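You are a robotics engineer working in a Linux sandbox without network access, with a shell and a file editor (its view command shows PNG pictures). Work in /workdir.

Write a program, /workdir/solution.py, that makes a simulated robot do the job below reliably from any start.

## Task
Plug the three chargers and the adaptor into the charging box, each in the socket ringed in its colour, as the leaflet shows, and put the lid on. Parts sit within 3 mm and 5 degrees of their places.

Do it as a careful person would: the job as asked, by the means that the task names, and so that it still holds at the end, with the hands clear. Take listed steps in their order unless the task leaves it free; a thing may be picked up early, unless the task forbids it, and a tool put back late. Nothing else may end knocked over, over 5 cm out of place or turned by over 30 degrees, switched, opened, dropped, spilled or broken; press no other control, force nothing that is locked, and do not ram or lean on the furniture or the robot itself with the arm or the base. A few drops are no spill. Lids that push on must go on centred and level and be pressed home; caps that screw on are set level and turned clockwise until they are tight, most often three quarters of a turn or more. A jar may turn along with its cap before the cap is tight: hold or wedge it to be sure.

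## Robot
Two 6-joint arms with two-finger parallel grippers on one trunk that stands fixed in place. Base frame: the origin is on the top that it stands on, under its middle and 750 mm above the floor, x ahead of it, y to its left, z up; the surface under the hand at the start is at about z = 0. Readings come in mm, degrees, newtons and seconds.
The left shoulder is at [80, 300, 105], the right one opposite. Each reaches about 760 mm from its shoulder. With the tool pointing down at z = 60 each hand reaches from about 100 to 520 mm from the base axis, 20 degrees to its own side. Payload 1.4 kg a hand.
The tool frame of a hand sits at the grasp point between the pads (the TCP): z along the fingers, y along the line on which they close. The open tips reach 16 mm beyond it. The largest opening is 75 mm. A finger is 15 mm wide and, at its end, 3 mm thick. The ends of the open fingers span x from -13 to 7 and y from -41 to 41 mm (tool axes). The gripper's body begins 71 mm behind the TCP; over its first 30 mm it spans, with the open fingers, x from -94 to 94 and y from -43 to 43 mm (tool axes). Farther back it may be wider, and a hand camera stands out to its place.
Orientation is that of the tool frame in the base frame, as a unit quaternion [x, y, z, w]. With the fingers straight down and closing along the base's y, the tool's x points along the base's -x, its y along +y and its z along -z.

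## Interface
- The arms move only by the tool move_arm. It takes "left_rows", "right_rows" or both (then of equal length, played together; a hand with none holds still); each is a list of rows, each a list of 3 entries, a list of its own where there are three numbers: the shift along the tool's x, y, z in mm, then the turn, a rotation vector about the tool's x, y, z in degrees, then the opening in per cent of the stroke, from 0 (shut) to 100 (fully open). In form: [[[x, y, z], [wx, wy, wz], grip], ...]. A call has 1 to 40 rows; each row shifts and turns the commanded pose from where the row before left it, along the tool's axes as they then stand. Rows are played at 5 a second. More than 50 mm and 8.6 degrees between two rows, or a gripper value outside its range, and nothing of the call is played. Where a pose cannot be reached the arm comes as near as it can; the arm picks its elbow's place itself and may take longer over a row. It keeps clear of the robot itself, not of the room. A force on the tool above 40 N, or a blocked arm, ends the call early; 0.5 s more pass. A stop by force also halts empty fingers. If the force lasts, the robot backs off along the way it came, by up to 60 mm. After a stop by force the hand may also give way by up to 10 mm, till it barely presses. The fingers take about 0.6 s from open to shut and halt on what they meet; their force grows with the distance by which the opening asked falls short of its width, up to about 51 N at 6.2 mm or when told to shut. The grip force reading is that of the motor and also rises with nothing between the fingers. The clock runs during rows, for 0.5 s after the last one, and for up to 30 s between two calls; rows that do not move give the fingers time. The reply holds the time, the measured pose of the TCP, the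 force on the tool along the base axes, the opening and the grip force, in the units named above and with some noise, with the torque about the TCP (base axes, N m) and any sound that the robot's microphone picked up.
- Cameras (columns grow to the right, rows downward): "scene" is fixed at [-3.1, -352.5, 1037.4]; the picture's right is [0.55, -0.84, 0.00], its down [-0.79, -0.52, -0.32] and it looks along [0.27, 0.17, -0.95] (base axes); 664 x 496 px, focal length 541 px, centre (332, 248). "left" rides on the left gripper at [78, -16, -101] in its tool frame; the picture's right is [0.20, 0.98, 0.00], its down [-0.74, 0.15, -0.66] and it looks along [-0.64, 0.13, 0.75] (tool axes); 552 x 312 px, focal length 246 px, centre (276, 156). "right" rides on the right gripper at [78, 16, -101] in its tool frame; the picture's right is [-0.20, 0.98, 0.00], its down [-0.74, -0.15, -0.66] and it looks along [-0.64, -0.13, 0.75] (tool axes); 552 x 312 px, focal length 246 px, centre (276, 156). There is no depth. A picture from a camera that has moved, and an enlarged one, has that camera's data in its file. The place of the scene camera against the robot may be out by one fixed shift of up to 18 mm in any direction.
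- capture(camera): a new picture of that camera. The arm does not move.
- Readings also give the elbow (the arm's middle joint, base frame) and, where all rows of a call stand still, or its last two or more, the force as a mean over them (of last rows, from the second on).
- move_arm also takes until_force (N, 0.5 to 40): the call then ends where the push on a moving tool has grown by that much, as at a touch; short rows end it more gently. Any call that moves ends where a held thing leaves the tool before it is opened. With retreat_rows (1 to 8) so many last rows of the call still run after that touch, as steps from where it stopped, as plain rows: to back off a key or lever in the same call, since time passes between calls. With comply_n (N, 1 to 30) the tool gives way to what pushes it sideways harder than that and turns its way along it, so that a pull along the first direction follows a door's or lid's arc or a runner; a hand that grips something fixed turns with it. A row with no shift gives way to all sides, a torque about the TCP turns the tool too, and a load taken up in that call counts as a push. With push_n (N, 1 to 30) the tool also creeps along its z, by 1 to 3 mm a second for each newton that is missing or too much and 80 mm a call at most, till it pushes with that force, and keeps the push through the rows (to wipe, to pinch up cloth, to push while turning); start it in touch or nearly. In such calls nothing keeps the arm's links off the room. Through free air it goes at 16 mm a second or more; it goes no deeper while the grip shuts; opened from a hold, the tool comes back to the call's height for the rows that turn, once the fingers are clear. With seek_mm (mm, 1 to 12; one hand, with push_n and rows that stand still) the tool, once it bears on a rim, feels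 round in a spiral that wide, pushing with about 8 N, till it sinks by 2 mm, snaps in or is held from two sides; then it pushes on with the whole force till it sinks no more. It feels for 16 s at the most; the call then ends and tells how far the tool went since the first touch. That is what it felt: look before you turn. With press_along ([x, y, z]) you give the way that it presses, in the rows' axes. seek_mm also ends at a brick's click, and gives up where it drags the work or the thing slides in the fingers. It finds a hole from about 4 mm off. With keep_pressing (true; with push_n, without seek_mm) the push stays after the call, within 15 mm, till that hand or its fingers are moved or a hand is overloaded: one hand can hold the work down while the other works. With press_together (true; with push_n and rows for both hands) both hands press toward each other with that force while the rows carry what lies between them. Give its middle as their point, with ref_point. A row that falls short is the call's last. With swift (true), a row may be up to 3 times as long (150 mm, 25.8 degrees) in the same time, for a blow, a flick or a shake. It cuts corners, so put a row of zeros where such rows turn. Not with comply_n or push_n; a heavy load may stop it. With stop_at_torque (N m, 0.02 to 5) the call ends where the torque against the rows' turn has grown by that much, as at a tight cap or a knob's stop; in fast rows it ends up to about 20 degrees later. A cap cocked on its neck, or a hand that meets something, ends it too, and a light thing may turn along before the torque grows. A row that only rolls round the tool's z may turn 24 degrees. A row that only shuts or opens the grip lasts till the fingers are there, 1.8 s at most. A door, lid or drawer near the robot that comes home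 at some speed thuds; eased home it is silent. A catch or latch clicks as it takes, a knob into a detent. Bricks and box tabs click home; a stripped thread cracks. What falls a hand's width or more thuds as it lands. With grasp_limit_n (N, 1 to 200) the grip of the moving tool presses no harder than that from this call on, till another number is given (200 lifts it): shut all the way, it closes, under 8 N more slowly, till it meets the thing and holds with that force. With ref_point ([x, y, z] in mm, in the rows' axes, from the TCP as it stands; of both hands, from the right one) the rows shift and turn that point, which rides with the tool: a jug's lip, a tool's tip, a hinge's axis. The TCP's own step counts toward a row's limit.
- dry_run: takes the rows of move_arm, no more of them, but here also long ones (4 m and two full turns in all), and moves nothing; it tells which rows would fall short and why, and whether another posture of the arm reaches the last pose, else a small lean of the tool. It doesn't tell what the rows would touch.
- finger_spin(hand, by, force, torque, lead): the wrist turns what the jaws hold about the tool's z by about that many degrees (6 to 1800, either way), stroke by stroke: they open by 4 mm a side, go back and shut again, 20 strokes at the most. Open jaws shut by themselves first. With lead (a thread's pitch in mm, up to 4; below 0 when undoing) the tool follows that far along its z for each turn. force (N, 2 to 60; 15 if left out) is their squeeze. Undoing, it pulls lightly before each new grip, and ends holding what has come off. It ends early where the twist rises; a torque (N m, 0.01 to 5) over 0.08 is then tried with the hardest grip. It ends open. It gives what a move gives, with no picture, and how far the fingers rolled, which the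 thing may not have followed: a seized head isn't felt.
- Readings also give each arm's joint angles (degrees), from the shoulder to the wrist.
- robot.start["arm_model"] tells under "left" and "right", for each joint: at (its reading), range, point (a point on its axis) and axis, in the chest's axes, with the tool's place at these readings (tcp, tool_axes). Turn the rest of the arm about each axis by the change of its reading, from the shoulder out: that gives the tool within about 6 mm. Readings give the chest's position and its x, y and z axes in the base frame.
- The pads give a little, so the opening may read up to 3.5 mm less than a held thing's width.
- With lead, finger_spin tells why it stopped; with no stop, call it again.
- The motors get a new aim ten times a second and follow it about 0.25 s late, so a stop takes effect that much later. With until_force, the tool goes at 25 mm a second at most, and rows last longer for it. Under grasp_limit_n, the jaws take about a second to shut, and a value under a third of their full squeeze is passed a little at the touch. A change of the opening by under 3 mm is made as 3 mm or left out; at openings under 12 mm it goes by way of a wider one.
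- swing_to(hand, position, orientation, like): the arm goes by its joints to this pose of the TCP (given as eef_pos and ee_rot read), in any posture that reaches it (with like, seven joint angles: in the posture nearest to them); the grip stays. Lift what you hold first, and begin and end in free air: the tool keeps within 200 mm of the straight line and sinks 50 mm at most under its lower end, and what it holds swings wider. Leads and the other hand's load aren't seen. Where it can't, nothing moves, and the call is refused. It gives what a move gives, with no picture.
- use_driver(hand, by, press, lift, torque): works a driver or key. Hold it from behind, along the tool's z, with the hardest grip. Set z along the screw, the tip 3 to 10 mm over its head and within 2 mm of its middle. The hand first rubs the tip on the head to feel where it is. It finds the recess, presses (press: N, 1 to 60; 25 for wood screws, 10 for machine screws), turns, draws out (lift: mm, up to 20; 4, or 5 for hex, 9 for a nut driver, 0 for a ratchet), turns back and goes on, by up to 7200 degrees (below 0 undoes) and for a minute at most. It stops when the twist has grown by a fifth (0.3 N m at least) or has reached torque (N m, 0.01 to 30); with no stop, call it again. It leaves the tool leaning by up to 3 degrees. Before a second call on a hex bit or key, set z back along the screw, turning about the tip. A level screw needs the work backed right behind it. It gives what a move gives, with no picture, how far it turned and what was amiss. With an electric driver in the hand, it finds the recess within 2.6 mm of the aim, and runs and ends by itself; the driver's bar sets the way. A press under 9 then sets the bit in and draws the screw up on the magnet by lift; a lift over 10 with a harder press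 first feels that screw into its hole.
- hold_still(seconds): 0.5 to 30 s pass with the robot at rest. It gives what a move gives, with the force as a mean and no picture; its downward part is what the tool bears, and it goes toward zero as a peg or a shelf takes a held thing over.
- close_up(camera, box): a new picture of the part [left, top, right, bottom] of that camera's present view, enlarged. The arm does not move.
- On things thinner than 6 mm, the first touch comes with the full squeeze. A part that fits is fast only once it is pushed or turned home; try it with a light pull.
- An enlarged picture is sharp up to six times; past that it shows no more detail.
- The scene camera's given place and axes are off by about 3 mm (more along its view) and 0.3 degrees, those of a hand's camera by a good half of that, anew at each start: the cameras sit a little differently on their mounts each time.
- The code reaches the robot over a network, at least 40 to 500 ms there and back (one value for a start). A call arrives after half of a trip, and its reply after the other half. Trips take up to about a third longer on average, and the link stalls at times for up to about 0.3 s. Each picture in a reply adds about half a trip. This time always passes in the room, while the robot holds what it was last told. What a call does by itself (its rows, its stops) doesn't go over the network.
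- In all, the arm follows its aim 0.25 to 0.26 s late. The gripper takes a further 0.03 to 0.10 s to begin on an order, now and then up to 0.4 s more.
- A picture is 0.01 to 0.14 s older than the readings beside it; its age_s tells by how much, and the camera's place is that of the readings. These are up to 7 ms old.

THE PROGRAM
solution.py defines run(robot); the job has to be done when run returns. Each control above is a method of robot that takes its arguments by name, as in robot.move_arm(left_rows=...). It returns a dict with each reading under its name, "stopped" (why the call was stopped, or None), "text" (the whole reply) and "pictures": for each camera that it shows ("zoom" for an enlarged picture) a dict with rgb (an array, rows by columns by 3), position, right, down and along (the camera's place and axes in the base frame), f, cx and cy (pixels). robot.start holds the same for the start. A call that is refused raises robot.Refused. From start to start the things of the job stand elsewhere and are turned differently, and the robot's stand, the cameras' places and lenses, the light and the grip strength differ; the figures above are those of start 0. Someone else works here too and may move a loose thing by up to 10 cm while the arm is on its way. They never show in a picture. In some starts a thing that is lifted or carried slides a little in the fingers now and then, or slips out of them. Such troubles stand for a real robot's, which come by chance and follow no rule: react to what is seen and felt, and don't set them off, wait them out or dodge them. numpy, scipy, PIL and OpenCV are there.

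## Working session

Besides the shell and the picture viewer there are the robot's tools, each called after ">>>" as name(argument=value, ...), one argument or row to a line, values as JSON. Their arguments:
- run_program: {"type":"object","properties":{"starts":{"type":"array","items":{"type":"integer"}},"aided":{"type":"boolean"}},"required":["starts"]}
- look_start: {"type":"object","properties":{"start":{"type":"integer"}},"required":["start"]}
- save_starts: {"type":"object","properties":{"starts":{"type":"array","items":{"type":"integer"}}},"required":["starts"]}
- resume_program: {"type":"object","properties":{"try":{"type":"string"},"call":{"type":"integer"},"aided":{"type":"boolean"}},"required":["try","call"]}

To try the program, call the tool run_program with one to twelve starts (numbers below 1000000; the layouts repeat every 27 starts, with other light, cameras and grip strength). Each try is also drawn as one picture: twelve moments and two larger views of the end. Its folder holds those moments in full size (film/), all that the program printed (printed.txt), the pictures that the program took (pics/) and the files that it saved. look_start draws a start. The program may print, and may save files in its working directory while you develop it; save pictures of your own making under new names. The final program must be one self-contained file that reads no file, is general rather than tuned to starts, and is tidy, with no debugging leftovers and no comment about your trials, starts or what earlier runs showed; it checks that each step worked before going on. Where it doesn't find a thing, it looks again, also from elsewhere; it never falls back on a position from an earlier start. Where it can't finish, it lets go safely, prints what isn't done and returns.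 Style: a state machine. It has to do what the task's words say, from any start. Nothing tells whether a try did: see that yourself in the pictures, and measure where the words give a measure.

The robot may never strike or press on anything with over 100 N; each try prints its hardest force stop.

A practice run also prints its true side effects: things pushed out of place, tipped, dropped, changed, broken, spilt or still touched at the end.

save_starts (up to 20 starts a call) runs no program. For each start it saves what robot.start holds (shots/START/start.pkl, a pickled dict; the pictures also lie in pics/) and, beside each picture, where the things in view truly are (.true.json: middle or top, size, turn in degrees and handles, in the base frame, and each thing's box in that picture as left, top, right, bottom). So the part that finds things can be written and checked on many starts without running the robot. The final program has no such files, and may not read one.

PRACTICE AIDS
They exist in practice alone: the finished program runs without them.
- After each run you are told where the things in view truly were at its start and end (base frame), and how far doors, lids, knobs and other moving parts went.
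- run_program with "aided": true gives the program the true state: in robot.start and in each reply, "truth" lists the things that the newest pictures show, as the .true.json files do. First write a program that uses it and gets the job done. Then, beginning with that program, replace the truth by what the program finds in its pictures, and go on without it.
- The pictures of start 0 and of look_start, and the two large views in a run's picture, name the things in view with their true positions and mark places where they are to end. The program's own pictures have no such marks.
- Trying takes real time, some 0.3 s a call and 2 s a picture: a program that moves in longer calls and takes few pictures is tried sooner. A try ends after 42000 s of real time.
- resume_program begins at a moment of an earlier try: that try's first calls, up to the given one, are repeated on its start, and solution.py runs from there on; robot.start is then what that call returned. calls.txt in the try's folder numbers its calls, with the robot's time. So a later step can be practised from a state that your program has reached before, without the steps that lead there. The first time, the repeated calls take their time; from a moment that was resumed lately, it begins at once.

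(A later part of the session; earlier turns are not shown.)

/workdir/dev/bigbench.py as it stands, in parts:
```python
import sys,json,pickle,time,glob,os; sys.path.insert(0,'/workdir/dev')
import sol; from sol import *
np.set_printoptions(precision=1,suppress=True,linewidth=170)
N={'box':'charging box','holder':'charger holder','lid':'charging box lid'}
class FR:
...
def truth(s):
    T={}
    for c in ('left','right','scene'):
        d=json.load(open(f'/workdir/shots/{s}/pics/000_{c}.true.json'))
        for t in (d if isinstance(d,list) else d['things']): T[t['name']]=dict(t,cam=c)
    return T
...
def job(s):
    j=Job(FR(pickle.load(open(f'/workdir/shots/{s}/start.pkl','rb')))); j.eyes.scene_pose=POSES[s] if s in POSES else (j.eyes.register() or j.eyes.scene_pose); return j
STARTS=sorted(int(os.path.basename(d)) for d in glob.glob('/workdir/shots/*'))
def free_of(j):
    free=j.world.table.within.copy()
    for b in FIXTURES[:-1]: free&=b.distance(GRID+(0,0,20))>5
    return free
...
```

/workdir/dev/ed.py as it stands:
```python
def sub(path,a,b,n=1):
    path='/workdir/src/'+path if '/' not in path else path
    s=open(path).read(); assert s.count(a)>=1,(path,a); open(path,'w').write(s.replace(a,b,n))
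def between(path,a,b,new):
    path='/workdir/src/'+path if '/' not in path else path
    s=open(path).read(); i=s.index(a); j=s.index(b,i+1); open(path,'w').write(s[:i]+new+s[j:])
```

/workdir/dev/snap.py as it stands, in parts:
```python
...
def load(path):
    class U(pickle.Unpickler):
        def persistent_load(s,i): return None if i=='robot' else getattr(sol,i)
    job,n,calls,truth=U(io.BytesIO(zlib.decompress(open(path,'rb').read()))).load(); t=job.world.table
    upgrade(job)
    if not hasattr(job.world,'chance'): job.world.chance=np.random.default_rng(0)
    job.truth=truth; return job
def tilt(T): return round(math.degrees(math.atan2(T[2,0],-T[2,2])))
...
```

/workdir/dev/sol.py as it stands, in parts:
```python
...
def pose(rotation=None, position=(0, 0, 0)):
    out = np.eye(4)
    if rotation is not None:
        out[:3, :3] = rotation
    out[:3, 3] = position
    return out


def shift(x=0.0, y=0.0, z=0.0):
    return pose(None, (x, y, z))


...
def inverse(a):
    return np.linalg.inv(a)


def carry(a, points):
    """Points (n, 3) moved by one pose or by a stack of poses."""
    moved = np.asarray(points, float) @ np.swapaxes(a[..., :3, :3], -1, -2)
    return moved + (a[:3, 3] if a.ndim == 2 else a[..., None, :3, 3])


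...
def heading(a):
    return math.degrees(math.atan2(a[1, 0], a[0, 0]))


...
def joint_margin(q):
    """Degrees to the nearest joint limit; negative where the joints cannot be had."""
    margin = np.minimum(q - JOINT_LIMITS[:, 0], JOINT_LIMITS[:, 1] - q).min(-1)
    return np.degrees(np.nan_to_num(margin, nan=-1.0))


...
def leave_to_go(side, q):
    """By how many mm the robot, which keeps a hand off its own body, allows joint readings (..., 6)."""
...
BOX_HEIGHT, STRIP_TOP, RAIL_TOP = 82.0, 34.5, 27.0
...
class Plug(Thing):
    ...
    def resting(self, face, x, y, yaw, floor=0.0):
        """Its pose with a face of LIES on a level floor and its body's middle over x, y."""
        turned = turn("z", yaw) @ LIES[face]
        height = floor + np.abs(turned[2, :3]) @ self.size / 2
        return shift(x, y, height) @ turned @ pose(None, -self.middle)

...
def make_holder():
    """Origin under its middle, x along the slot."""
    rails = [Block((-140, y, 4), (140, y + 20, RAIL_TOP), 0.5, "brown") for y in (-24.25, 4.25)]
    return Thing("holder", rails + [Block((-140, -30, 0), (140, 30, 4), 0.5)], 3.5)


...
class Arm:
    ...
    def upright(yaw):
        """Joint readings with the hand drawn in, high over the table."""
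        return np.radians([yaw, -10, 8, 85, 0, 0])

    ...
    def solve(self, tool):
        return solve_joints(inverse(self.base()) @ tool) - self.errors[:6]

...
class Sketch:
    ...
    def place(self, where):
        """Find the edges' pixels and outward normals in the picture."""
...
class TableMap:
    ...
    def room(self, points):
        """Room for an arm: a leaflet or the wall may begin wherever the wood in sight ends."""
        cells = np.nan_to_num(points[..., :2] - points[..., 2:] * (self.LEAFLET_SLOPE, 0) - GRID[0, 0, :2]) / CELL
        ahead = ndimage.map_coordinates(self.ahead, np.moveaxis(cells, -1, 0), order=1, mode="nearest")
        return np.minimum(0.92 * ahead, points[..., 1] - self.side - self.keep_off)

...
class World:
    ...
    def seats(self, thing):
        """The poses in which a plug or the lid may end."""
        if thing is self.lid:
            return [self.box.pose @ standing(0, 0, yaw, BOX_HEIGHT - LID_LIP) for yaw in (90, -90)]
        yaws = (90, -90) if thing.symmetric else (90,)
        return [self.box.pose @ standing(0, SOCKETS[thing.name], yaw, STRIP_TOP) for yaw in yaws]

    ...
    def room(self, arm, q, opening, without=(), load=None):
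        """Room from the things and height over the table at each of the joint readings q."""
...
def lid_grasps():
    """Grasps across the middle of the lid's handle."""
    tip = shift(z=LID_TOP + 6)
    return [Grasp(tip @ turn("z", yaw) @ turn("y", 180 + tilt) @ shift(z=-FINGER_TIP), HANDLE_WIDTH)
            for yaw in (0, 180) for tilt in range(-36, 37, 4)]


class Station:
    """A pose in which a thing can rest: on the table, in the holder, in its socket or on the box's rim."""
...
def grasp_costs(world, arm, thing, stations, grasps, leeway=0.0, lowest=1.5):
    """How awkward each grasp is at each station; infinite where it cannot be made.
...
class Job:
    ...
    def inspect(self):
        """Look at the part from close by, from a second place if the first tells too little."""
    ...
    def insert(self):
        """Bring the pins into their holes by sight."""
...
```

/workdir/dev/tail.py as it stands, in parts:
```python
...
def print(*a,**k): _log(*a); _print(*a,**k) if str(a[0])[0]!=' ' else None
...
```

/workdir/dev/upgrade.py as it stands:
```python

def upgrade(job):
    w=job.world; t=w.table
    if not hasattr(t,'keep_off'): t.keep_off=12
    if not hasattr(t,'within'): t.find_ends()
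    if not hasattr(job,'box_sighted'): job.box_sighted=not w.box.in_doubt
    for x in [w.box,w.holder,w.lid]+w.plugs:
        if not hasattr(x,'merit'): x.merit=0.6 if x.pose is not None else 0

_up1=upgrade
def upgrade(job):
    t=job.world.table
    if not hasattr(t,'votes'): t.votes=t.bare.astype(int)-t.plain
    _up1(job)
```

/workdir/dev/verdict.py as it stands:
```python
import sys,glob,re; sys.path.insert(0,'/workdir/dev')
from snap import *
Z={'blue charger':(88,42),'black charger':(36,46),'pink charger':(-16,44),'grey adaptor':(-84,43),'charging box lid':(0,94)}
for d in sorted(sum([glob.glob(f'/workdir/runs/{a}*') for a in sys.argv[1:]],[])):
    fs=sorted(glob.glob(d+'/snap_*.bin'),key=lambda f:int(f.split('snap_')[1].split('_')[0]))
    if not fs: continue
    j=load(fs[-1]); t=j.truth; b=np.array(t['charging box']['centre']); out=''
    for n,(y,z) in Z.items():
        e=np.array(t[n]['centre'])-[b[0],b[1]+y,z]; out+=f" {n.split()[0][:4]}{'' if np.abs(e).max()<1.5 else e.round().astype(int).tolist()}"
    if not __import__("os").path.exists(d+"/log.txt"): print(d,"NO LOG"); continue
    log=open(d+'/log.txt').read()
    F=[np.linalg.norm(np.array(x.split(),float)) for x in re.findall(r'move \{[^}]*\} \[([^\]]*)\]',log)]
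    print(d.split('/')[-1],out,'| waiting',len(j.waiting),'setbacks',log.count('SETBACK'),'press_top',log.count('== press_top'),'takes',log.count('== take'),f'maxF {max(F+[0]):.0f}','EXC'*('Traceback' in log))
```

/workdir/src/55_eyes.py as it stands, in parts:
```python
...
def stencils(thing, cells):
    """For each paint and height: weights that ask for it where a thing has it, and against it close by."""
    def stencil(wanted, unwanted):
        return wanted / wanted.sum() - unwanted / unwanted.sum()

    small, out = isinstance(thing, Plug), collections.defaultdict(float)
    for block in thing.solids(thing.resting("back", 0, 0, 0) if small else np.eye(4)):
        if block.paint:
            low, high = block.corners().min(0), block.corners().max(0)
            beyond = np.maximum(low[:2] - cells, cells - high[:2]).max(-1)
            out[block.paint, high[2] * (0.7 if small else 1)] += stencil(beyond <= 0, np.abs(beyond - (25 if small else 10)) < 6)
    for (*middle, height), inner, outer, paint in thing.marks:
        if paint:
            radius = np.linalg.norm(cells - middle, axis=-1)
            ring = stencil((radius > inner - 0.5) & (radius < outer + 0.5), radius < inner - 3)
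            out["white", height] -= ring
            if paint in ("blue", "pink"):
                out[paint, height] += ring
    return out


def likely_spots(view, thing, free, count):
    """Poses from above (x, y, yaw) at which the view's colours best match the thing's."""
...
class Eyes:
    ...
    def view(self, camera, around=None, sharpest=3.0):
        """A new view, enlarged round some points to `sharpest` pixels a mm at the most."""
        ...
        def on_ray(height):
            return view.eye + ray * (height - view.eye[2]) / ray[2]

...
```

View /workdir/view/m.png

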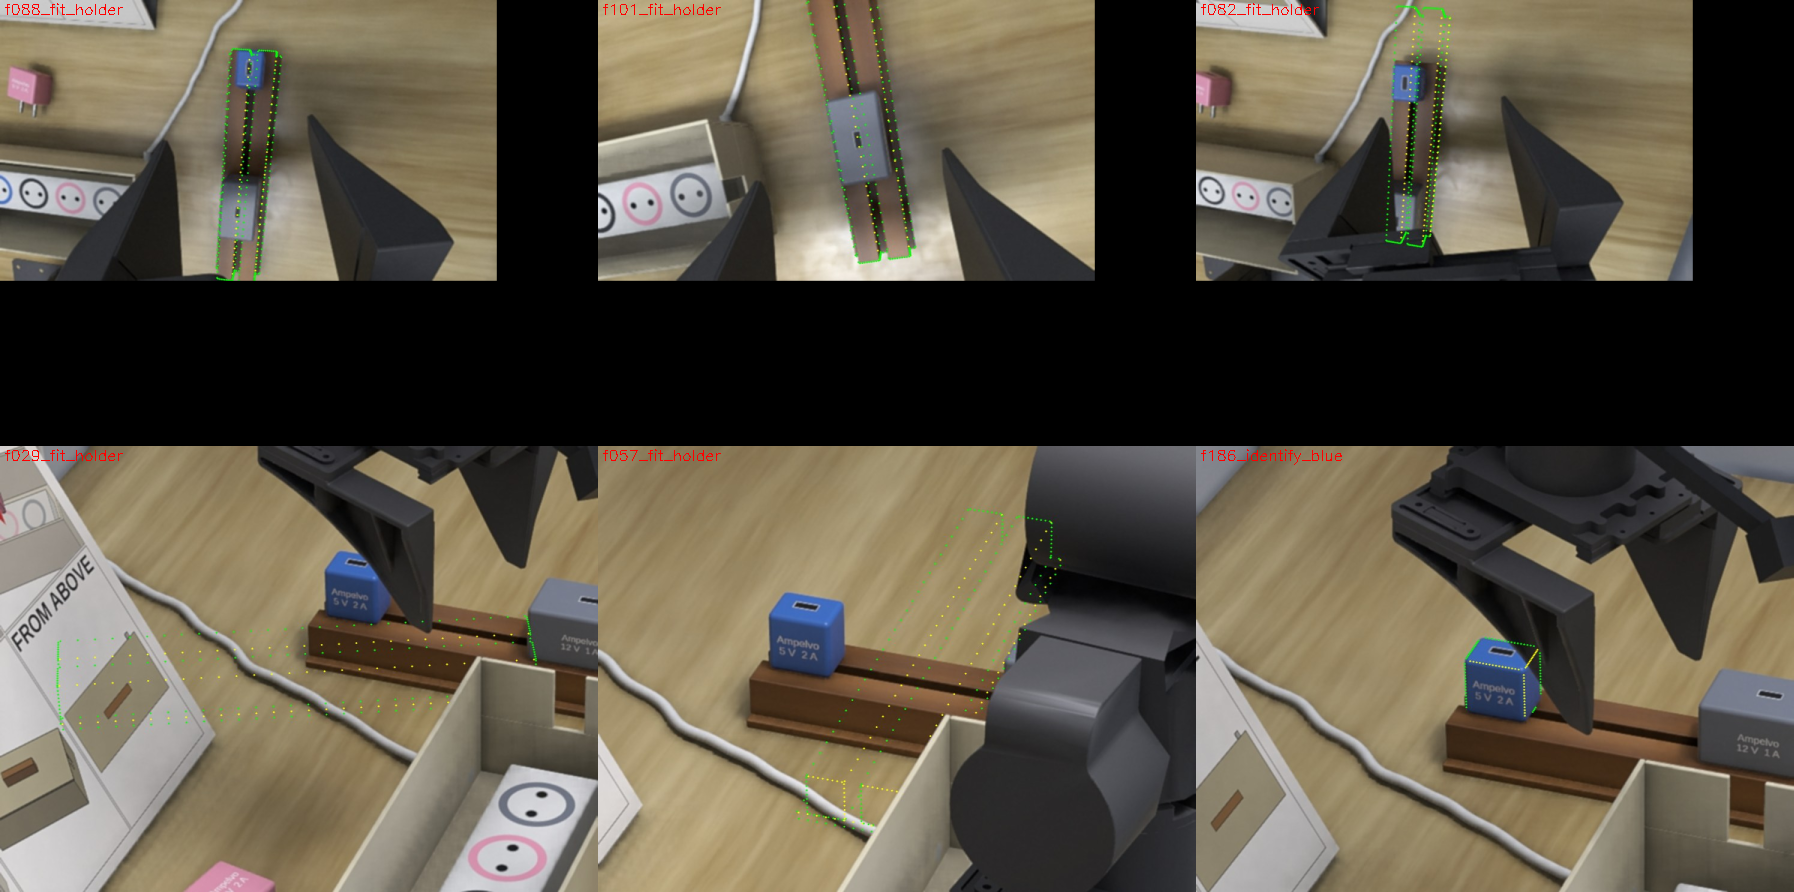

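```bash
cd /workdir && python3 - <<'E'
import sys; sys.path.insert(0,'/workdir/dev')
from ed import *
between('55_eyes.py','        if holder.pose is not None:\n            x, y, _ = carry(inverse(holder.pose), on_ray','        return guesses','''        upright = on_ray(RAIL_TOP + plug.middle[2])
        if holder.pose is None:
            guesses += [plug.resting("bottom", *upright[:2], yaw, RAIL_TOP) for yaw in range(0, 360, 15)]
        elif (np.abs(place := carry(inverse(holder.pose), upright))[:2] < (150, 25)).all():
            guesses += [holder.pose @ plug.resting("bottom", place[0], 0, yaw, RAIL_TOP)
                        for yaw in ((0,) if plug.symmetric else (0, 180))]
''')
E
./build.sh dev/tail.py; cat > /tmp/b3.py <<'E'
import sys; sys.path.insert(0,'/workdir/dev')
from bigbench import *
import inspect,re,collections
src=inspect.getsource(sol.stencils)
J=[]
for s in STARTS:
    T=truth(s); t=T.get('charger holder')
    if t and t['cam']=='scene': j=job(s); J.append((s,j.eyes.view('scene'),t,free_of(j)))
H=make_holder()
for hf,rim in eval(sys.argv[1]):
    exec(src.replace('(0.7 if small else 1)',f'(0.7 if small else {hf})').replace('(25 if small else 10)',f'(25 if small else {rim})'),sol.__dict__)
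    R=[]
    for s,v,t,free in J:
        sp=likely_spots(v,H,free,8); c=np.array(t['centre'][:2])
        R.append(next((k for k,p in enumerate(sp) if abs(p[0]-c[0])<25 and abs(p[1]-c[1])<15 and abs((p[2]-t['yaw']-90+90)%180-90)<7),99))
    R=np.array(R); print(hf,rim,len(R),(R==0).sum(),(R<3).sum(),(R<8).sum(),[J[k][0] for k in np.flatnonzero(R>2)],flush=True)
E
export OMP_NUM_THREADS=1 OPENBLAS_NUM_THREADS=1; python3 /tmp/b3.py "[(1,10),(0.6,10)]" & python3 /tmp/b3.py "[(0.6,22),(0.8,16)]"; wait
```

```text
1 10 119 79 83 86 [2, 8, 9, 11, 13, 16, 19, 22, 29, 35, 36, 38, 110, 200, 205, 208, 210, 218, 224, 225, 227, 229, 230, 232, 237, 245, 251, 252, 254, 256, 259, 262, 264, 265, 270, 278]
0.6 22 119 77 79 79 [2, 8, 9, 11, 13, 19, 21, 22, 29, 35, 36, 38, 110, 200, 202, 205, 208, 210, 211, 218, 224, 225, 227, 229, 230, 232, 235, 237, 245, 251, 252, 254, 256, 259, 262, 264, 265, 270, 272, 278]
0.8 16 119 77 80 82 [2, 8, 9, 11, 13, 16, 19, 21, 22, 35, 36, 38, 110, 200, 202, 205, 208, 210, 218, 224, 225, 227, 229, 230, 232, 235, 237, 245, 251, 252, 254, 256, 259, 262, 264, 265, 270, 272, 278]
0.6 10 119 79 82 83 [2, 8, 9, 11, 13, 16, 19, 22, 29, 35, 36, 38, 110, 200, 205, 208, 210, 211, 218, 224, 225, 227, 229, 230, 232, 237, 245, 251, 252, 254, 259, 262, 264, 265, 270, 272, 278]
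```

>>> run_program(
  starts=[232,286,313,292,270,264,278,218],
  aided=true,
)

```text
start 232: the program ran to its end; ended at 912 s after 496 calls; force stops 0; side effects: none; picture: runs/053_start232/film.png
truly, at the start (base frame, mm): blue charger middle [386.0, -555.0, 35.0], turned 180.0 degrees; black charger middle [64.0, -599.0, 17.0], turned -27.0 degrees; pink charger middle [346.0, -271.0, 14.0], turned 76.0 degrees; grey adaptor middle [240.0, -555.0, 36.0], turned 180.0 degrees; charging box lid middle [261.0, -80.0, 18.0], turned -13.0 degrees; leaflet middle [509.0, 290.0, 133.0], turned -90.0 degrees; leaflet middle [530.0, -226.0, 133.0], turned -91.0 degrees; charging box middle [220.0, -320.0, 41.0], turned -90.0 degrees; camera body middle [287.0, 134.0, 18.0], turned -78.0 degrees; camera bracket middle [306.0, 488.0, 9.0], turned -96.0 degrees; charging box cord middle [493.0, -548.0, 21.0]; charger holder middle [270.0, -555.0, 14.0], turned -90.0 degrees; camera battery middle [180.0, 60.0, 14.0], turned -15.0 degrees
truly, at the end (base frame, mm): blue charger middle [220.0, -232.0, 42.0], turned -90.0 degrees; charging box lid middle [220.0, -320.0, 94.0], turned -90.0 degrees; wrist cuff middle [185.0, 440.0, 44.0], turned -82.0 degrees; charging box middle [220.0, -320.0, 41.0], turned -90.0 degrees; camera bracket middle [306.0, 488.0, 9.0], turned -96.0 degrees; charger holder middle [270.0, -554.0, 14.0], turned -90.0 degrees; leaflet middle [530.0, -226.0, 133.0], turned -91.0 degrees; charging box cord middle [493.0, -548.0, 21.0]; steel thumb nut middle [175.0, 150.0, 8.0], turned 90.0 degrees; leaflet middle [509.0, 290.0, 133.0], turned -90.0 degrees; camera body middle [287.0, 134.0, 18.0], turned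 -78.0 degrees; camera battery middle [180.0, 60.0, 14.0], turned -15.0 degrees

start 286: the program ran to its end; ended at 722 s after 507 calls; force stops 0; side effects: none; picture: runs/053_start286/film.png
truly, at the start (base frame, mm): blue charger middle [386.0, -555.0, 35.0], turned 180.0 degrees; black charger middle [64.0, -599.0, 17.0], turned -27.0 degrees; pink charger middle [346.0, -271.0, 14.0], turned 76.0 degrees; grey adaptor middle [240.0, -555.0, 36.0], turned 180.0 degrees; charging box lid middle [261.0, -80.0, 18.0], turned -13.0 degrees; leaflet middle [509.0, 290.0, 133.0], turned -90.0 degrees; leaflet middle [530.0, -226.0, 133.0], turned -91.0 degrees; charging box middle [220.0, -320.0, 41.0], turned -90.0 degrees; camera body middle [287.0, 134.0, 18.0], turned -78.0 degrees; camera bracket middle [306.0, 488.0, 9.0], turned -96.0 degrees; battery cover middle [300.0, 50.0, 8.0], turned -105.0 degrees; charging box cord middle [493.0, -548.0, 21.0]; charger holder middle [270.0, -555.0, 14.0], turned -90.0 degrees; camera battery middle [180.0, 60.0, 14.0], turned -15.0 degrees
truly, at the end (base frame, mm): charging box lid middle [220.0, -320.0, 94.0], turned -90.0 degrees; charging box middle [220.0, -320.0, 41.0], turned -90.0 degrees; camera bracket middle [306.0, 488.0, 9.0], turned -96.0 degrees; charger holder middle [270.0, -555.0, 14.0], turned -91.0 degrees; leaflet middle [530.0, -226.0, 133.0], turned -91.0 degrees; charging box cord middle [493.0, -548.0, 21.0]; leaflet middle [509.0, 290.0, 133.0], turned -90.0 degrees; camera body middle [287.0, 134.0, 18.0], turned -78.0 degrees; camera battery middle [180.0, 60.0, 14.0], turned -15.0 degrees
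setback set_down the holder part is not where it was;

start 313: the program ran to its end; ended at 938 s after 548 calls; force stops 0; side effects: none; picture: runs/053_start313/film.png
truly, at the start (base frame, mm): blue charger middle [386.0, -555.0, 35.0], turned 180.0 degrees; black charger middle [64.0, -599.0, 17.0], turned -27.0 degrees; pink charger middle [346.0, -271.0, 14.0], turned 76.0 degrees; grey adaptor middle [240.0, -555.0, 36.0], turned 180.0 degrees; charging box lid middle [261.0, -80.0, 18.0], turned -13.0 degrees; leaflet middle [509.0, 290.0, 133.0], turned -90.0 degrees; leaflet middle [530.0, -226.0, 133.0], turned -91.0 degrees; charging box middle [220.0, -320.0, 41.0], turned -90.0 degrees; camera body middle [287.0, 134.0, 18.0], turned -78.0 degrees; camera bracket middle [306.0, 488.0, 9.0], turned -96.0 degrees; battery cover middle [300.0, 50.0, 8.0], turned -105.0 degrees; charging box cord middle [493.0, -548.0, 21.0]; charger holder middle [270.0, -555.0, 14.0], turned -90.0 degrees; camera battery middle [180.0, 60.0, 14.0], turned -15.0 degrees; charging box plug middle [637.0, -620.0, 160.0], turned -90.0 degrees
truly, at the end (base frame, mm): charging box lid middle [220.0, -319.0, 94.0], turned -90.0 degrees; charging box middle [220.0, -320.0, 41.0], turned -90.0 degrees; camera bracket middle [306.0, 488.0, 9.0], turned -96.0 degrees; charger holder middle [270.0, -553.0, 14.0], turned -90.0 degrees; leaflet middle [530.0, -226.0, 133.0], turned -91.0 degrees; charging box cord middle [493.0, -548.0, 21.0]; leaflet middle [509.0, 290.0, 133.0], turned -90.0 degrees; camera body middle [287.0, 134.0, 18.0], turned -78.0 degrees; camera battery middle [180.0, 60.0, 14.0], turned -15.0 degrees
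setback take the right arm was stopped in row 5 (right hand): the held thing left the tool; the commanded pose is now the measured one; setback withdraw the blue part has slipped out; setback take the pink part is not where it was;

start 292: the program ran to its end; ended at 495 s after 322 calls; force stops 0; side effects: none; picture: runs/053_start292/film.png
truly, at the start (base frame, mm): blue charger middle [432.0, -545.0, 35.0], turned 179.0 degrees; black charger middle [29.0, -533.0, 17.0], turned -6.0 degrees; pink charger middle [438.0, -226.0, 14.0], turned -161.0 degrees; grey adaptor middle [390.0, -642.0, 20.0], turned -162.0 degrees; charging box lid middle [238.0, -79.0, 18.0], turned 13.0 degrees; leaflet middle [559.0, 290.0, 133.0], turned -90.0 degrees; charger holder middle [316.0, -543.0, 14.0], turned -91.0 degrees; camera body middle [337.0, 134.0, 18.0], turned -78.0 degrees; camera bracket middle [356.0, 488.0, 9.0], turned -96.0 degrees; steel thumb nut middle [225.0, 150.0, 8.0], turned 90.0 degrees; battery cover middle [350.0, 50.0, 8.0], turned -105.0 degrees; camera battery middle [230.0, 60.0, 14.0], turned -15.0 degrees; charging box middle [270.0, -320.0, 41.0], turned -90.0 degrees; charging box cord middle [543.0, -548.0, 21.0]
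truly, at the end (base frame, mm): charging box lid middle [270.0, -320.0, 94.0], turned -90.0 degrees; charging box middle [270.0, -320.0, 41.0], turned -90.0 degrees; camera bracket middle [356.0, 488.0, 9.0], turned -96.0 degrees; charger holder middle [316.0, -547.0, 14.0], turned -92.0 degrees; steel thumb nut middle [225.0, 150.0, 8.0], turned 90.0 degrees; leaflet middle [599.0, -286.0, 133.0], turned -89.0 degrees; charging box cord middle [543.0, -548.0, 21.0]; camera body middle [337.0, 134.0, 18.0], turned -78.0 degrees; leaflet middle [559.0, 290.0, 133.0], turned -90.0 degrees; camera battery middle [230.0, 60.0, 14.0], turned -15.0 degrees

start 270: the program ran to its end; ended at 816 s after 444 calls; force stops 0; side effects: none; picture: runs/053_start270/film.png
truly, at the start (base frame, mm): blue charger middle [458.0, -412.0, 35.0], turned 169.0 degrees; black charger middle [404.0, -156.0, 17.0], turned -29.0 degrees; pink charger middle [121.0, -169.0, 14.0], turned -29.0 degrees; grey adaptor middle [263.0, -419.0, 25.0], turned -22.0 degrees; charging box lid middle [234.0, 124.0, 18.0], turned 11.0 degrees; camera body middle [337.0, 334.0, 18.0], turned -78.0 degrees; battery cover middle [350.0, 250.0, 8.0], turned -105.0 degrees; charger holder middle [344.0, -391.0, 14.0], turned -101.0 degrees; charging box cord middle [543.0, -348.0, 21.0]; camera battery middle [230.0, 260.0, 14.0], turned -15.0 degrees; steel thumb nut middle [225.0, 350.0, 8.0], turned 90.0 degrees; charging box middle [270.0, -120.0, 41.0], turned -90.0 degrees; leaflet middle [559.0, 490.0, 133.0], turned -90.0 degrees; leaflet middle [594.0, -55.0, 133.0], turned -91.0 degrees; charging box plug middle [687.0, -420.0, 160.0], turned -90.0 degrees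; wrist cuff middle [235.0, 640.0, 44.0], turned -82.0 degrees
truly, at the end (base frame, mm): blue charger middle [270.0, -32.0, 42.0], turned -90.0 degrees; black charger middle [270.0, -84.0, 46.0], turned 90.0 degrees; pink charger middle [270.0, -136.0, 44.0], turned 90.0 degrees; charging box lid middle [270.0, -119.0, 94.0], turned 90.0 degrees; charger holder middle [343.0, -392.0, 14.0], turned -101.0 degrees; steel thumb nut middle [225.0, 350.0, 8.0], turned 90.0 degrees; wrist cuff middle [235.0, 640.0, 44.0], turned -82.0 degrees; camera body middle [337.0, 334.0, 18.0], turned -78.0 degrees; camera battery middle [230.0, 260.0, 14.0], turned -15.0 degrees; charging box middle [270.0, -120.0, 41.0], turned -90.0 degrees; battery cover middle [350.0, 250.0, 8.0], turned -105.0 degrees; camera bracket middle [356.0, 688.0, 9.0], turned -96.0 degrees; charging box cord middle [543.0, -348.0, 21.0]; leaflet middle [559.0, 490.0, 133.0], turned -90.0 degrees; charging box plug middle [687.0, -420.0, 160.0], turned -90.0 degrees
setback take the pink part is not where it was;

start 264: the program ran to its end; ended at 687 s after 442 calls; force stops 0; side effects: none; picture: runs/053_start264/film.png
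truly, at the start (base frame, mm): blue charger middle [352.0, -146.0, 13.0], turned -140.0 degrees; black charger middle [48.0, -480.0, 17.0], turned -124.0 degrees; pink charger middle [321.0, -455.0, 37.0], turned -180.0 degrees; grey adaptor middle [83.0, -152.0, 20.0], turned -7.0 degrees; charging box lid middle [233.0, 47.0, 18.0], turned -179.0 degrees; leaflet middle [509.0, 390.0, 133.0], turned -90.0 degrees; camera body middle [287.0, 234.0, 18.0], turned -78.0 degrees; leaflet middle [536.0, -161.0, 133.0], turned -86.0 degrees; battery cover middle [300.0, 150.0, 8.0], turned -105.0 degrees; charging box cord middle [493.0, -448.0, 21.0]; charging box middle [220.0, -220.0, 41.0], turned -90.0 degrees; charger holder middle [270.0, -455.0, 14.0], turned -90.0 degrees; steel thumb nut middle [175.0, 250.0, 8.0], turned 90.0 degrees; camera battery middle [180.0, 160.0, 14.0], turned -15.0 degrees; camera bracket middle [306.0, 588.0, 9.0], turned -96.0 degrees; charging box plug middle [637.0, -520.0, 160.0], turned -90.0 degrees
truly, at the end (base frame, mm): charging box lid middle [220.0, -219.0, 94.0], turned -90.0 degrees; charger holder middle [270.0, -454.0, 14.0], turned -90.0 degrees; charging box middle [220.0, -220.0, 41.0], turned -90.0 degrees; camera bracket middle [306.0, 588.0, 9.0], turned -96.0 degrees; camera body middle [287.0, 234.0, 18.0], turned -78.0 degrees; charging box cord middle [493.0, -448.0, 21.0]; leaflet middle [509.0, 390.0, 133.0], turned -90.0 degrees; camera battery middle [180.0, 160.0, 14.0], turned -15.0 degrees; battery cover middle [300.0, 150.0, 8.0], turned -105.0 degrees; leaflet middle [536.0, -161.0, 133.0], turned -86.0 degrees; charging box plug middle [637.0, -520.0, 160.0], turned -90.0 degrees

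start 278: the program ran to its end; ended at 973 s after 516 calls; force stops 0; side effects: none; picture: runs/053_start278/film.png
truly, at the start (base frame, mm): blue charger middle [409.0, -161.0, 13.0], turned 0.0 degrees; black charger middle [393.0, -442.0, 17.0], turned -68.0 degrees; pink charger middle [146.0, -245.0, 14.0], turned 59.0 degrees; grey adaptor middle [201.0, -463.0, 20.0], turned -35.0 degrees; charging box lid middle [264.0, 123.0, 18.0], turned 7.0 degrees; camera body middle [337.0, 334.0, 18.0], turned -78.0 degrees; battery cover middle [350.0, 250.0, 8.0], turned -105.0 degrees; charger holder middle [320.0, -355.0, 14.0], turned -90.0 degrees; charging box cord middle [543.0, -348.0, 21.0]; camera battery middle [230.0, 260.0, 14.0], turned -15.0 degrees; steel thumb nut middle [225.0, 350.0, 8.0], turned 90.0 degrees; charging box middle [270.0, -120.0, 41.0], turned -90.0 degrees; leaflet middle [559.0, 490.0, 133.0], turned -90.0 degrees; leaflet middle [596.0, -100.0, 133.0], turned -90.0 degrees; charging box plug middle [687.0, -420.0, 160.0], turned -90.0 degrees
truly, at the end (base frame, mm): blue charger middle [270.0, -32.0, 42.0], turned 90.0 degrees; black charger middle [270.0, -84.0, 46.0], turned -90.0 degrees; pink charger middle [270.0, -136.0, 44.0], turned 90.0 degrees; charging box lid middle [270.0, -120.0, 94.0], turned 90.0 degrees; charger holder middle [320.0, -354.0, 14.0], turned -90.0 degrees; steel thumb nut middle [225.0, 350.0, 8.0], turned 90.0 degrees; camera body middle [337.0, 334.0, 18.0], turned -78.0 degrees; camera battery middle [230.0, 260.0, 14.0], turned -15.0 degrees; charging box middle [270.0, -120.0, 41.0], turned -90.0 degrees; battery cover middle [350.0, 250.0, 8.0], turned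 -105.0 degrees; charging box cord middle [543.0, -348.0, 21.0]; leaflet middle [559.0, 490.0, 133.0], turned -90.0 degrees; charging box plug middle [687.0, -420.0, 160.0], turned -90.0 degrees; leaflet middle [596.0, -100.0, 133.0], turned -90.0 degrees
setback take the pink part is not where it was; setback set_down the right arm was stopped in row 7 (right hand): the held thing left the tool; the commanded pose is now the measured one; setback withdraw the pink part has slipped out;

start 218: the program ran to its end; ended at 1120 s after 700 calls; force stops 0; side effects: none; picture: runs/053_start218/film.png
truly, at the start (base frame, mm): black charger middle [156.0, -498.0, 17.0], turned -98.0 degrees; pink charger middle [1.0, -572.0, 14.0], turned -163.0 degrees; grey adaptor middle [354.0, -307.0, 20.0], turned -57.0 degrees; charging box lid middle [257.0, -83.0, 18.0], turned -7.0 degrees; leaflet middle [510.0, 290.0, 133.0], turned -90.0 degrees; leaflet middle [544.0, -280.0, 133.0], turned -90.0 degrees; charging box middle [220.0, -320.0, 41.0], turned -90.0 degrees; camera body middle [287.0, 134.0, 18.0], turned -78.0 degrees; camera bracket middle [306.0, 488.0, 9.0], turned -96.0 degrees; battery cover middle [300.0, 50.0, 8.0], turned -105.0 degrees; charging box cord middle [493.0, -548.0, 21.0]; charger holder middle [264.0, -553.0, 14.0], turned -90.0 degrees; camera battery middle [180.0, 60.0, 14.0], turned -15.0 degrees
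truly, at the end (base frame, mm): blue charger middle [220.0, -232.0, 42.0], turned 90.0 degrees; black charger middle [220.0, -284.0, 46.0], turned 90.0 degrees; pink charger middle [220.0, -336.0, 44.0], turned -90.0 degrees; grey adaptor middle [220.0, -404.0, 43.0], turned 90.0 degrees; charging box lid middle [257.0, -83.0, 18.0], turned -7.0 degrees; charging box middle [220.0, -320.0, 41.0], turned -90.0 degrees; camera bracket middle [306.0, 488.0, 9.0], turned -96.0 degrees; charger holder middle [264.0, -555.0, 14.0], turned -90.0 degrees; leaflet middle [544.0, -280.0, 133.0], turned -90.0 degrees; charging box cord middle [493.0, -548.0, 21.0]; leaflet middle [510.0, 290.0, 133.0], turned -90.0 degrees; camera body middle [287.0, 134.0, 18.0], turned -78.0 degrees; camera battery middle [180.0, 60.0, 14.0], turned -15.0 degrees; battery cover middle [300.0, 50.0, 8.0], turned -105.0 degrees; charging box plug middle [637.0, -620.0, 160.0], turned -90.0 degrees
setback choose the lid part cannot be taken where it lies; setback choose the lid part cannot be taken where it lies; setback choose the lid part cannot be taken where it lies; setback choose the lid part cannot be taken where it lies; setback choose the lid part cannot be taken where it lies; setback choose the lid part cannot be taken where it lies; setback choose the lid part cannot be taken where it lies; setback choose the lid part cannot be taken where it lies; setback choose the lid part cannot be taken where it lies; setback choose the lid part cannot be taken where it lies; setback choose the lid part cannot be taken where it lies; setback choose the lid part cannot be taken where it lies; setback choose the lid part cannot be taken where it lies; setback choose the lid part cannot be taken where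 it lies; setback choose the lid part cannot be taken where it lies; setback choose the lid part cannot be taken where it lies; setback choose the lid part cannot be taken where it lies; setback choose the lid part cannot be taken where it lies; setback choose the lid part cannot be taken where it lies; setback choose the lid part cannot be taken where it lies; setback inspect neither arm can take the lid part; Giving up: neither arm can take the lid part.
Not done: the lid part.
```

```bash
cd /workdir; d=$(ls -d runs/*_start286 | tail -1); r=$(basename $d | cut -d_ -f1); python3 dev/verdict.py $r; for f in runs/${r}_*/log.txt; do grep -m1 "== take" $f | cut -c1-12 | tr '\n' ' '; done
```

```text
053_start218  blue blac pink grey char[37, 237, -76] | waiting 1 setbacks 21 press_top 0 takes 12 maxF 23 
053_start232  blue blac pink grey char | waiting 0 setbacks 0 press_top 0 takes 9 maxF 22 
053_start264  blue blac pink grey char | waiting 0 setbacks 0 press_top 0 takes 11 maxF 23 
053_start270  blue blac pink grey char | waiting 0 setbacks 1 press_top 1 takes 11 maxF 32 
053_start278  blue blac pink grey char | waiting 0 setbacks 3 press_top 0 takes 14 maxF 25 
053_start286  blue blac pink grey char | waiting 0 setbacks 1 press_top 0 takes 11 maxF 26 
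053_start292  blue blac pink grey char | waiting 0 setbacks 0 press_top 0 takes 8 maxF 22 
053_start313  blue blac pink grey char | waiting 0 setbacks 3 press_top 0 takes 13 maxF 21 
[82] == take [175] == tak [64] == take [51] == take [44] == take [94] == take [39] == take [96] == take 
```

```bash
cd /workdir; cat dev/snap.py; n=$(grep -n "SETBACK" runs/053_start218/log.txt | head -1 | cut -d: -f1); sed -n "$((n-10)),$((n+1))p" runs/053_start218/log.txt | cut -c1-170; grep errors runs/053_start218/log.txt | cut -c1-170; grep -m2 "fit box" runs/053_start218/log.txt | cut -c1-170; grep "== take lid\|== cover" runs/051_start110/log.txt; ls runs/053_start218/snap_5*choose* | head -12 | xargs -n1 basename | tr '\n' ' '
```

```text
import sys,pickle,zlib,io; sys.path.insert(0,'/workdir/dev')
import sol; from sol import *
np.set_printoptions(precision=1,suppress=True,linewidth=170)
exec(open('/workdir/dev/upgrade.py').read())
def load(path):
    class U(pickle.Unpickler):
        def persistent_load(s,i): return None if i=='robot' else getattr(sol,i)
    job,n,calls,truth=U(io.BytesIO(zlib.decompress(open(path,'rb').read()))).load(); t=job.world.table
    upgrade(job)
    if not hasattr(job.world,'chance'): job.world.chance=np.random.default_rng(0)
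    job.truth=truth; return job
def tilt(T): return round(math.degrees(math.atan2(T[2,0],-T[2,2])))
def chain(job,p=None):
    w=job.world; p=p or job.part; keep=p.pose; out=''
    r=Regrasps(w,p,True,0,False)
    for k in range(5):
        c,arm,g=r.first_grasp()
        if not np.isfinite(c): out+=' NONE'; break
        c2,stn=r.next_station(arm,g); c0=grasp_costs(w,arm,p,[Station('table',p.pose)],[g])[0,0]; c1=grasp_costs(w,arm,p,[stn],[g])[0,0]
        out+=f"\n ({c:.1f}) {arm.side[0].upper()} w{g.width} {tilt(p.pose@g.frame)}[{c0:.1f}] > {stn.kind} {stn.pose[:2,3].round()} yaw {heading(stn.pose):.0f} {tilt(stn.pose@g.frame)}[{c1:.1f}] q{np.degrees(arm.solve(stn.pose@g.frame)).round()}"; p.pose=stn.pose
        if stn.final: break
    p.pose=keep; return out
if __name__=='__main__':
    for f in sys.argv[1:]: print(f,chain(load(f)))
[451] == push_home  t=711 real=939
[453]    move {} [ 0.7 -0.2 11.2] [ 1.7  0.1 -0.5] []
[454]    move {} [-1.9 -0.4 14.5] [ 2.4 -2.4 -0.2] ['heard: snap']
[458] == check_plug  t=721 real=952
[459]   fit grey m0.59 sh0.61 st0.87 li0.98 ha0.45 pin0/0.00 moved [-0.3  0.9 -0.6] [-0.1 -0.8 -0.1] err [ 4.  -2.4 -0.6]
[459] == next_part  t=721 real=953
[459] == choose  t=721 real=953
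[459] == inspect  t=721 real=954
[463]   fit lid m0.65 sh0.73 st0.84 li0.87 moved [ 0.1 -3.   1.3] [0.6 0.2 0.1] err [ 5.1 -0.1  1.3]
[463] == choose  t=728 real=959
[463] !! SETBACK the lid part cannot be taken where it lies
[463] == withdraw  t=728 real=959
[74]    errors [-0.3 -0.4 -0.6 -3.2  0.4  3.7] [-11.1  -5.1  -3.2] [-0.  -0.1 -0. ] [ 0.3 -1.4 -0.1] res  [1.2 0.3]
[3]   fit box m0.67 sh0.72 st0.87 li0.90 moved [-7.5 17.  18.9] [-0.3 -0.1 -0. ] err [-3.5 13.  18.9]
[3]   fit box m0.26 sh0.79 st0.76 li0.18 moved [-7.3 16.7 18.4] [-0.4 -0.  -0. ] err [-3.3 32.7 18.4]
[568] == take lid right w12.0 tilt -4 q[41. 15. 20. 56. -3. 43.] t=892 real=861
[581] == cover rim [ 207. -328.   76.] tilt -5 q[-15. -20.  35.  78.  -5.  71.] t=910 real=876
snap_503_choose.bin snap_507_choose.bin snap_511_choose.bin snap_515_choose.bin snap_519_choose.bin snap_523_choose.bin snap_527_choose.bin snap_531_choose.bin snap_535_choose.bin snap_539_choose.bin snap_543_choose.bin snap_547_choose.bin 
```

```bash
cd /workdir && cat > /tmp/l.py <<'E'
import sys; sys.path.insert(0,'/workdir/dev')
from snap import *
j=load('/workdir/runs/053_start218/snap_463_choose.bin'); w=j.world; lid=w.lid
print('box',w.box.pose[:3,3],heading(w.box.pose),'lid',lid.pose[:3,3],heading(lid.pose), 'side',w.table.side)
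G=lid_grasps()
for arm in w.arms.values():
    for nm,P in [('here',lid.pose)]+[('seat',s) for s in w.seats(lid)]:
        tools=np.array([P@g.frame for g in G]); q=arm.solve(tools); ok=np.flatnonzero(joint_margin(q)>-6)
        c=grasp_costs(w,arm,lid,[Station('table' if nm=='here' else 'rim',P)],G,3.0)[0]
        print(arm.side,nm,'finite',np.isfinite(c).sum())
        if nm=='seat' and arm.side=='right' or np.isfinite(c).sum()==0:
          for k in ok[::2]:
            print('   ',k,tilt(tools[k]),np.degrees(q[k]).round(),'jm %.1f'%joint_margin(q[k]),'up35 jm %.1f'%joint_margin(arm.solve(shift(z=35)@tools[k])),'leave %.1f'%leave_to_go(arm.side,q[k]),'room',np.array(w.room(arm,q[k],21,[lid])).ravel(),'%.1f'%c[k])
E
python3 /tmp/l.py
```

```text
box [ 223.2 -323.1    0.3] 0.44533667761510953 lid [262.1 -83.1   1.3] 173.04321988780805 side -904.0
left here finite 17
left seat finite 0
left seat finite 0
right here finite 22
right seat finite 0
    1 -32 [ -23.  -12.   31.   90.   28. -121.] jm -3.5 up35 jm -10.3 leave 51.9 room [16.3 88.8] inf
    3 -24 [ -16.  -16.   32.   86.   22. -112.] jm 1.6 up35 jm -6.3 leave 50.3 room [17.1 89.6] inf
    5 -16 [  -8.  -19.   33.   83.   15. -103.] jm 4.7 up35 jm -3.1 leave 49.4 room [17.8 90.4] inf
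    7 -8 [  0. -20.  34.  81.   8. -94.] jm 6.8 up35 jm -0.9 leave 49.3 room [18.6 91.2] inf
    9 0 [  8. -20.  35.  80.  -0. -86.] jm 8.0 up35 jm 0.2 leave 49.9 room [19.1 92. ] inf
    11 8 [ 16. -18.  35.  80.  -8. -78.] jm 8.4 up35 jm 0.5 leave 51.0 room [18.2 91.1] inf
    13 16 [ 23. -15.  36.  80. -15. -71.] jm 8.0 up35 jm -0.0 leave 51.5 room [17.4 90.2] inf
    15 24 [ 29. -11.  36.  81. -21. -64.] jm 7.1 up35 jm -1.1 leave 50.9 room [16.4 89.3] inf
    17 32 [ 33.  -5.  37.  82. -26. -57.] jm 5.7 up35 jm -2.6 leave 48.1 room [14.8 88.5] inf
    19 -36 [ 17. -15.  34.  87. -34. 106.] jm 0.7 up35 jm -7.3 leave 45.6 room [16.6 88.5] inf
    21 -28 [  9. -18.  34.  84. -28.  96.] jm 4.3 up35 jm -3.5 leave 45.8 room [17.1 89.3] inf
    23 -20 [  1. -20.  34.  81. -20.  87.] jm 6.9 up35 jm -0.8 leave 45.1 room [17.7 90. ] inf
    25 -12 [ -7. -20.  34.  80. -12.  78.] jm 8.4 up35 jm 0.7 leave 45.2 room [18.4 90.8] inf
    27 -4 [-15. -19.  34.  79.  -4.  70.] jm 8.9 up35 jm 1.1 leave 46.0 room [19.1 91.6] inf
    29 4 [-23. -16.  33.  79.   3.  63.] jm 8.5 up35 jm 0.6 leave 47.3 room [19.  91.5] inf
    31 12 [-29. -12.  33.  81.  10.  56.] jm 7.5 up35 jm -0.5 leave 49.1 room [18.1 90.6] inf
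    33 20 [-34.  -7.  32.  82.  16.  50.] jm 5.9 up35 jm -2.2 leave 50.7 room [17.2 89.7] inf
    35 28 [-38.  -2.  31.  84.  21.  44.] jm 4.0 up35 jm -4.2 leave 50.4 room [16.3 88.9] inf
    37 36 [-42.   4.  31.  86.  25.  38.] jm 1.7 up35 jm -6.4 leave 49.2 room [13.7 88. ] inf
right seat finite 0
    0 -36 [ 17. -15.  34.  87. -34. 106.] jm 0.7 up35 jm -7.3 leave 45.6 room [16.6 88.5] inf
    2 -28 [  9. -18.  34.  84. -28.  96.] jm 4.3 up35 jm -3.5 leave 45.8 room [17.1 89.3] inf
    4 -20 [  1. -20.  34.  81. -20.  87.] jm 6.9 up35 jm -0.8 leave 45.1 room [17.7 90. ] inf
    6 -12 [ -7. -20.  34.  80. -12.  78.] jm 8.4 up35 jm 0.7 leave 45.2 room [18.4 90.8] inf
    8 -4 [-15. -19.  34.  79.  -4.  70.] jm 8.9 up35 jm 1.1 leave 46.0 room [19.1 91.6] inf
    10 4 [-23. -16.  33.  79.   3.  63.] jm 8.5 up35 jm 0.6 leave 47.3 room [19.  91.5] inf
    12 12 [-29. -12.  33.  81.  10.  56.] jm 7.5 up35 jm -0.5 leave 49.1 room [18.1 90.6] inf
    14 20 [-34.  -7.  32.  82.  16.  50.] jm 5.9 up35 jm -2.2 leave 50.7 room [17.2 89.7] inf
    16 28 [-38.  -2.  31.  84.  21.  44.] jm 4.0 up35 jm -4.2 leave 50.4 room [16.3 88.9] inf
    18 36 [-42.   4.  31.  86.  25.  38.] jm 1.7 up35 jm -6.4 leave 49.2 room [13.7 88. ] inf
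    21 -28 [ -20.  -14.   32.   88.   26. -117.] jm -0.3 up35 jm -8.2 leave 51.0 room [16.7 89.2] inf
    23 -20 [ -12.  -18.   33.   85.   19. -108.] jm 3.2 up35 jm -4.6 leave 49.8 room [17.5 90. ] inf
    25 -12 [ -4. -20.  34.  82.  12. -99.] jm 5.9 up35 jm -1.9 leave 49.3 room [18.2 90.8] inf
    27 -4 [  4. -20.  34.  80.   4. -90.] jm 7.5 up35 jm -0.2 leave 49.5 room [19.  91.6] inf
    29 4 [ 12. -19.  35.  80.  -4. -82.] jm 8.3 up35 jm 0.5 leave 50.4 room [18.7 91.6] inf
    31 12 [ 20. -17.  36.  80. -11. -75.] jm 8.3 up35 jm 0.3 leave 51.7 room [17.8 90.7] inf
    33 20 [ 26. -13.  36.  80. -18. -67.] jm 7.6 up35 jm -0.5 leave 51.2 room [17.1 89.8] inf
    35 28 [ 31.  -8.  36.  82. -24. -60.] jm 6.5 up35 jm -1.8 leave 49.5 room [15.6 88.9] inf
    37 36 [ 35.  -3.  37.  83. -29. -53.] jm 4.9 up35 jm -3.4 leave 46.7 room [13.7 88. ] inf
```

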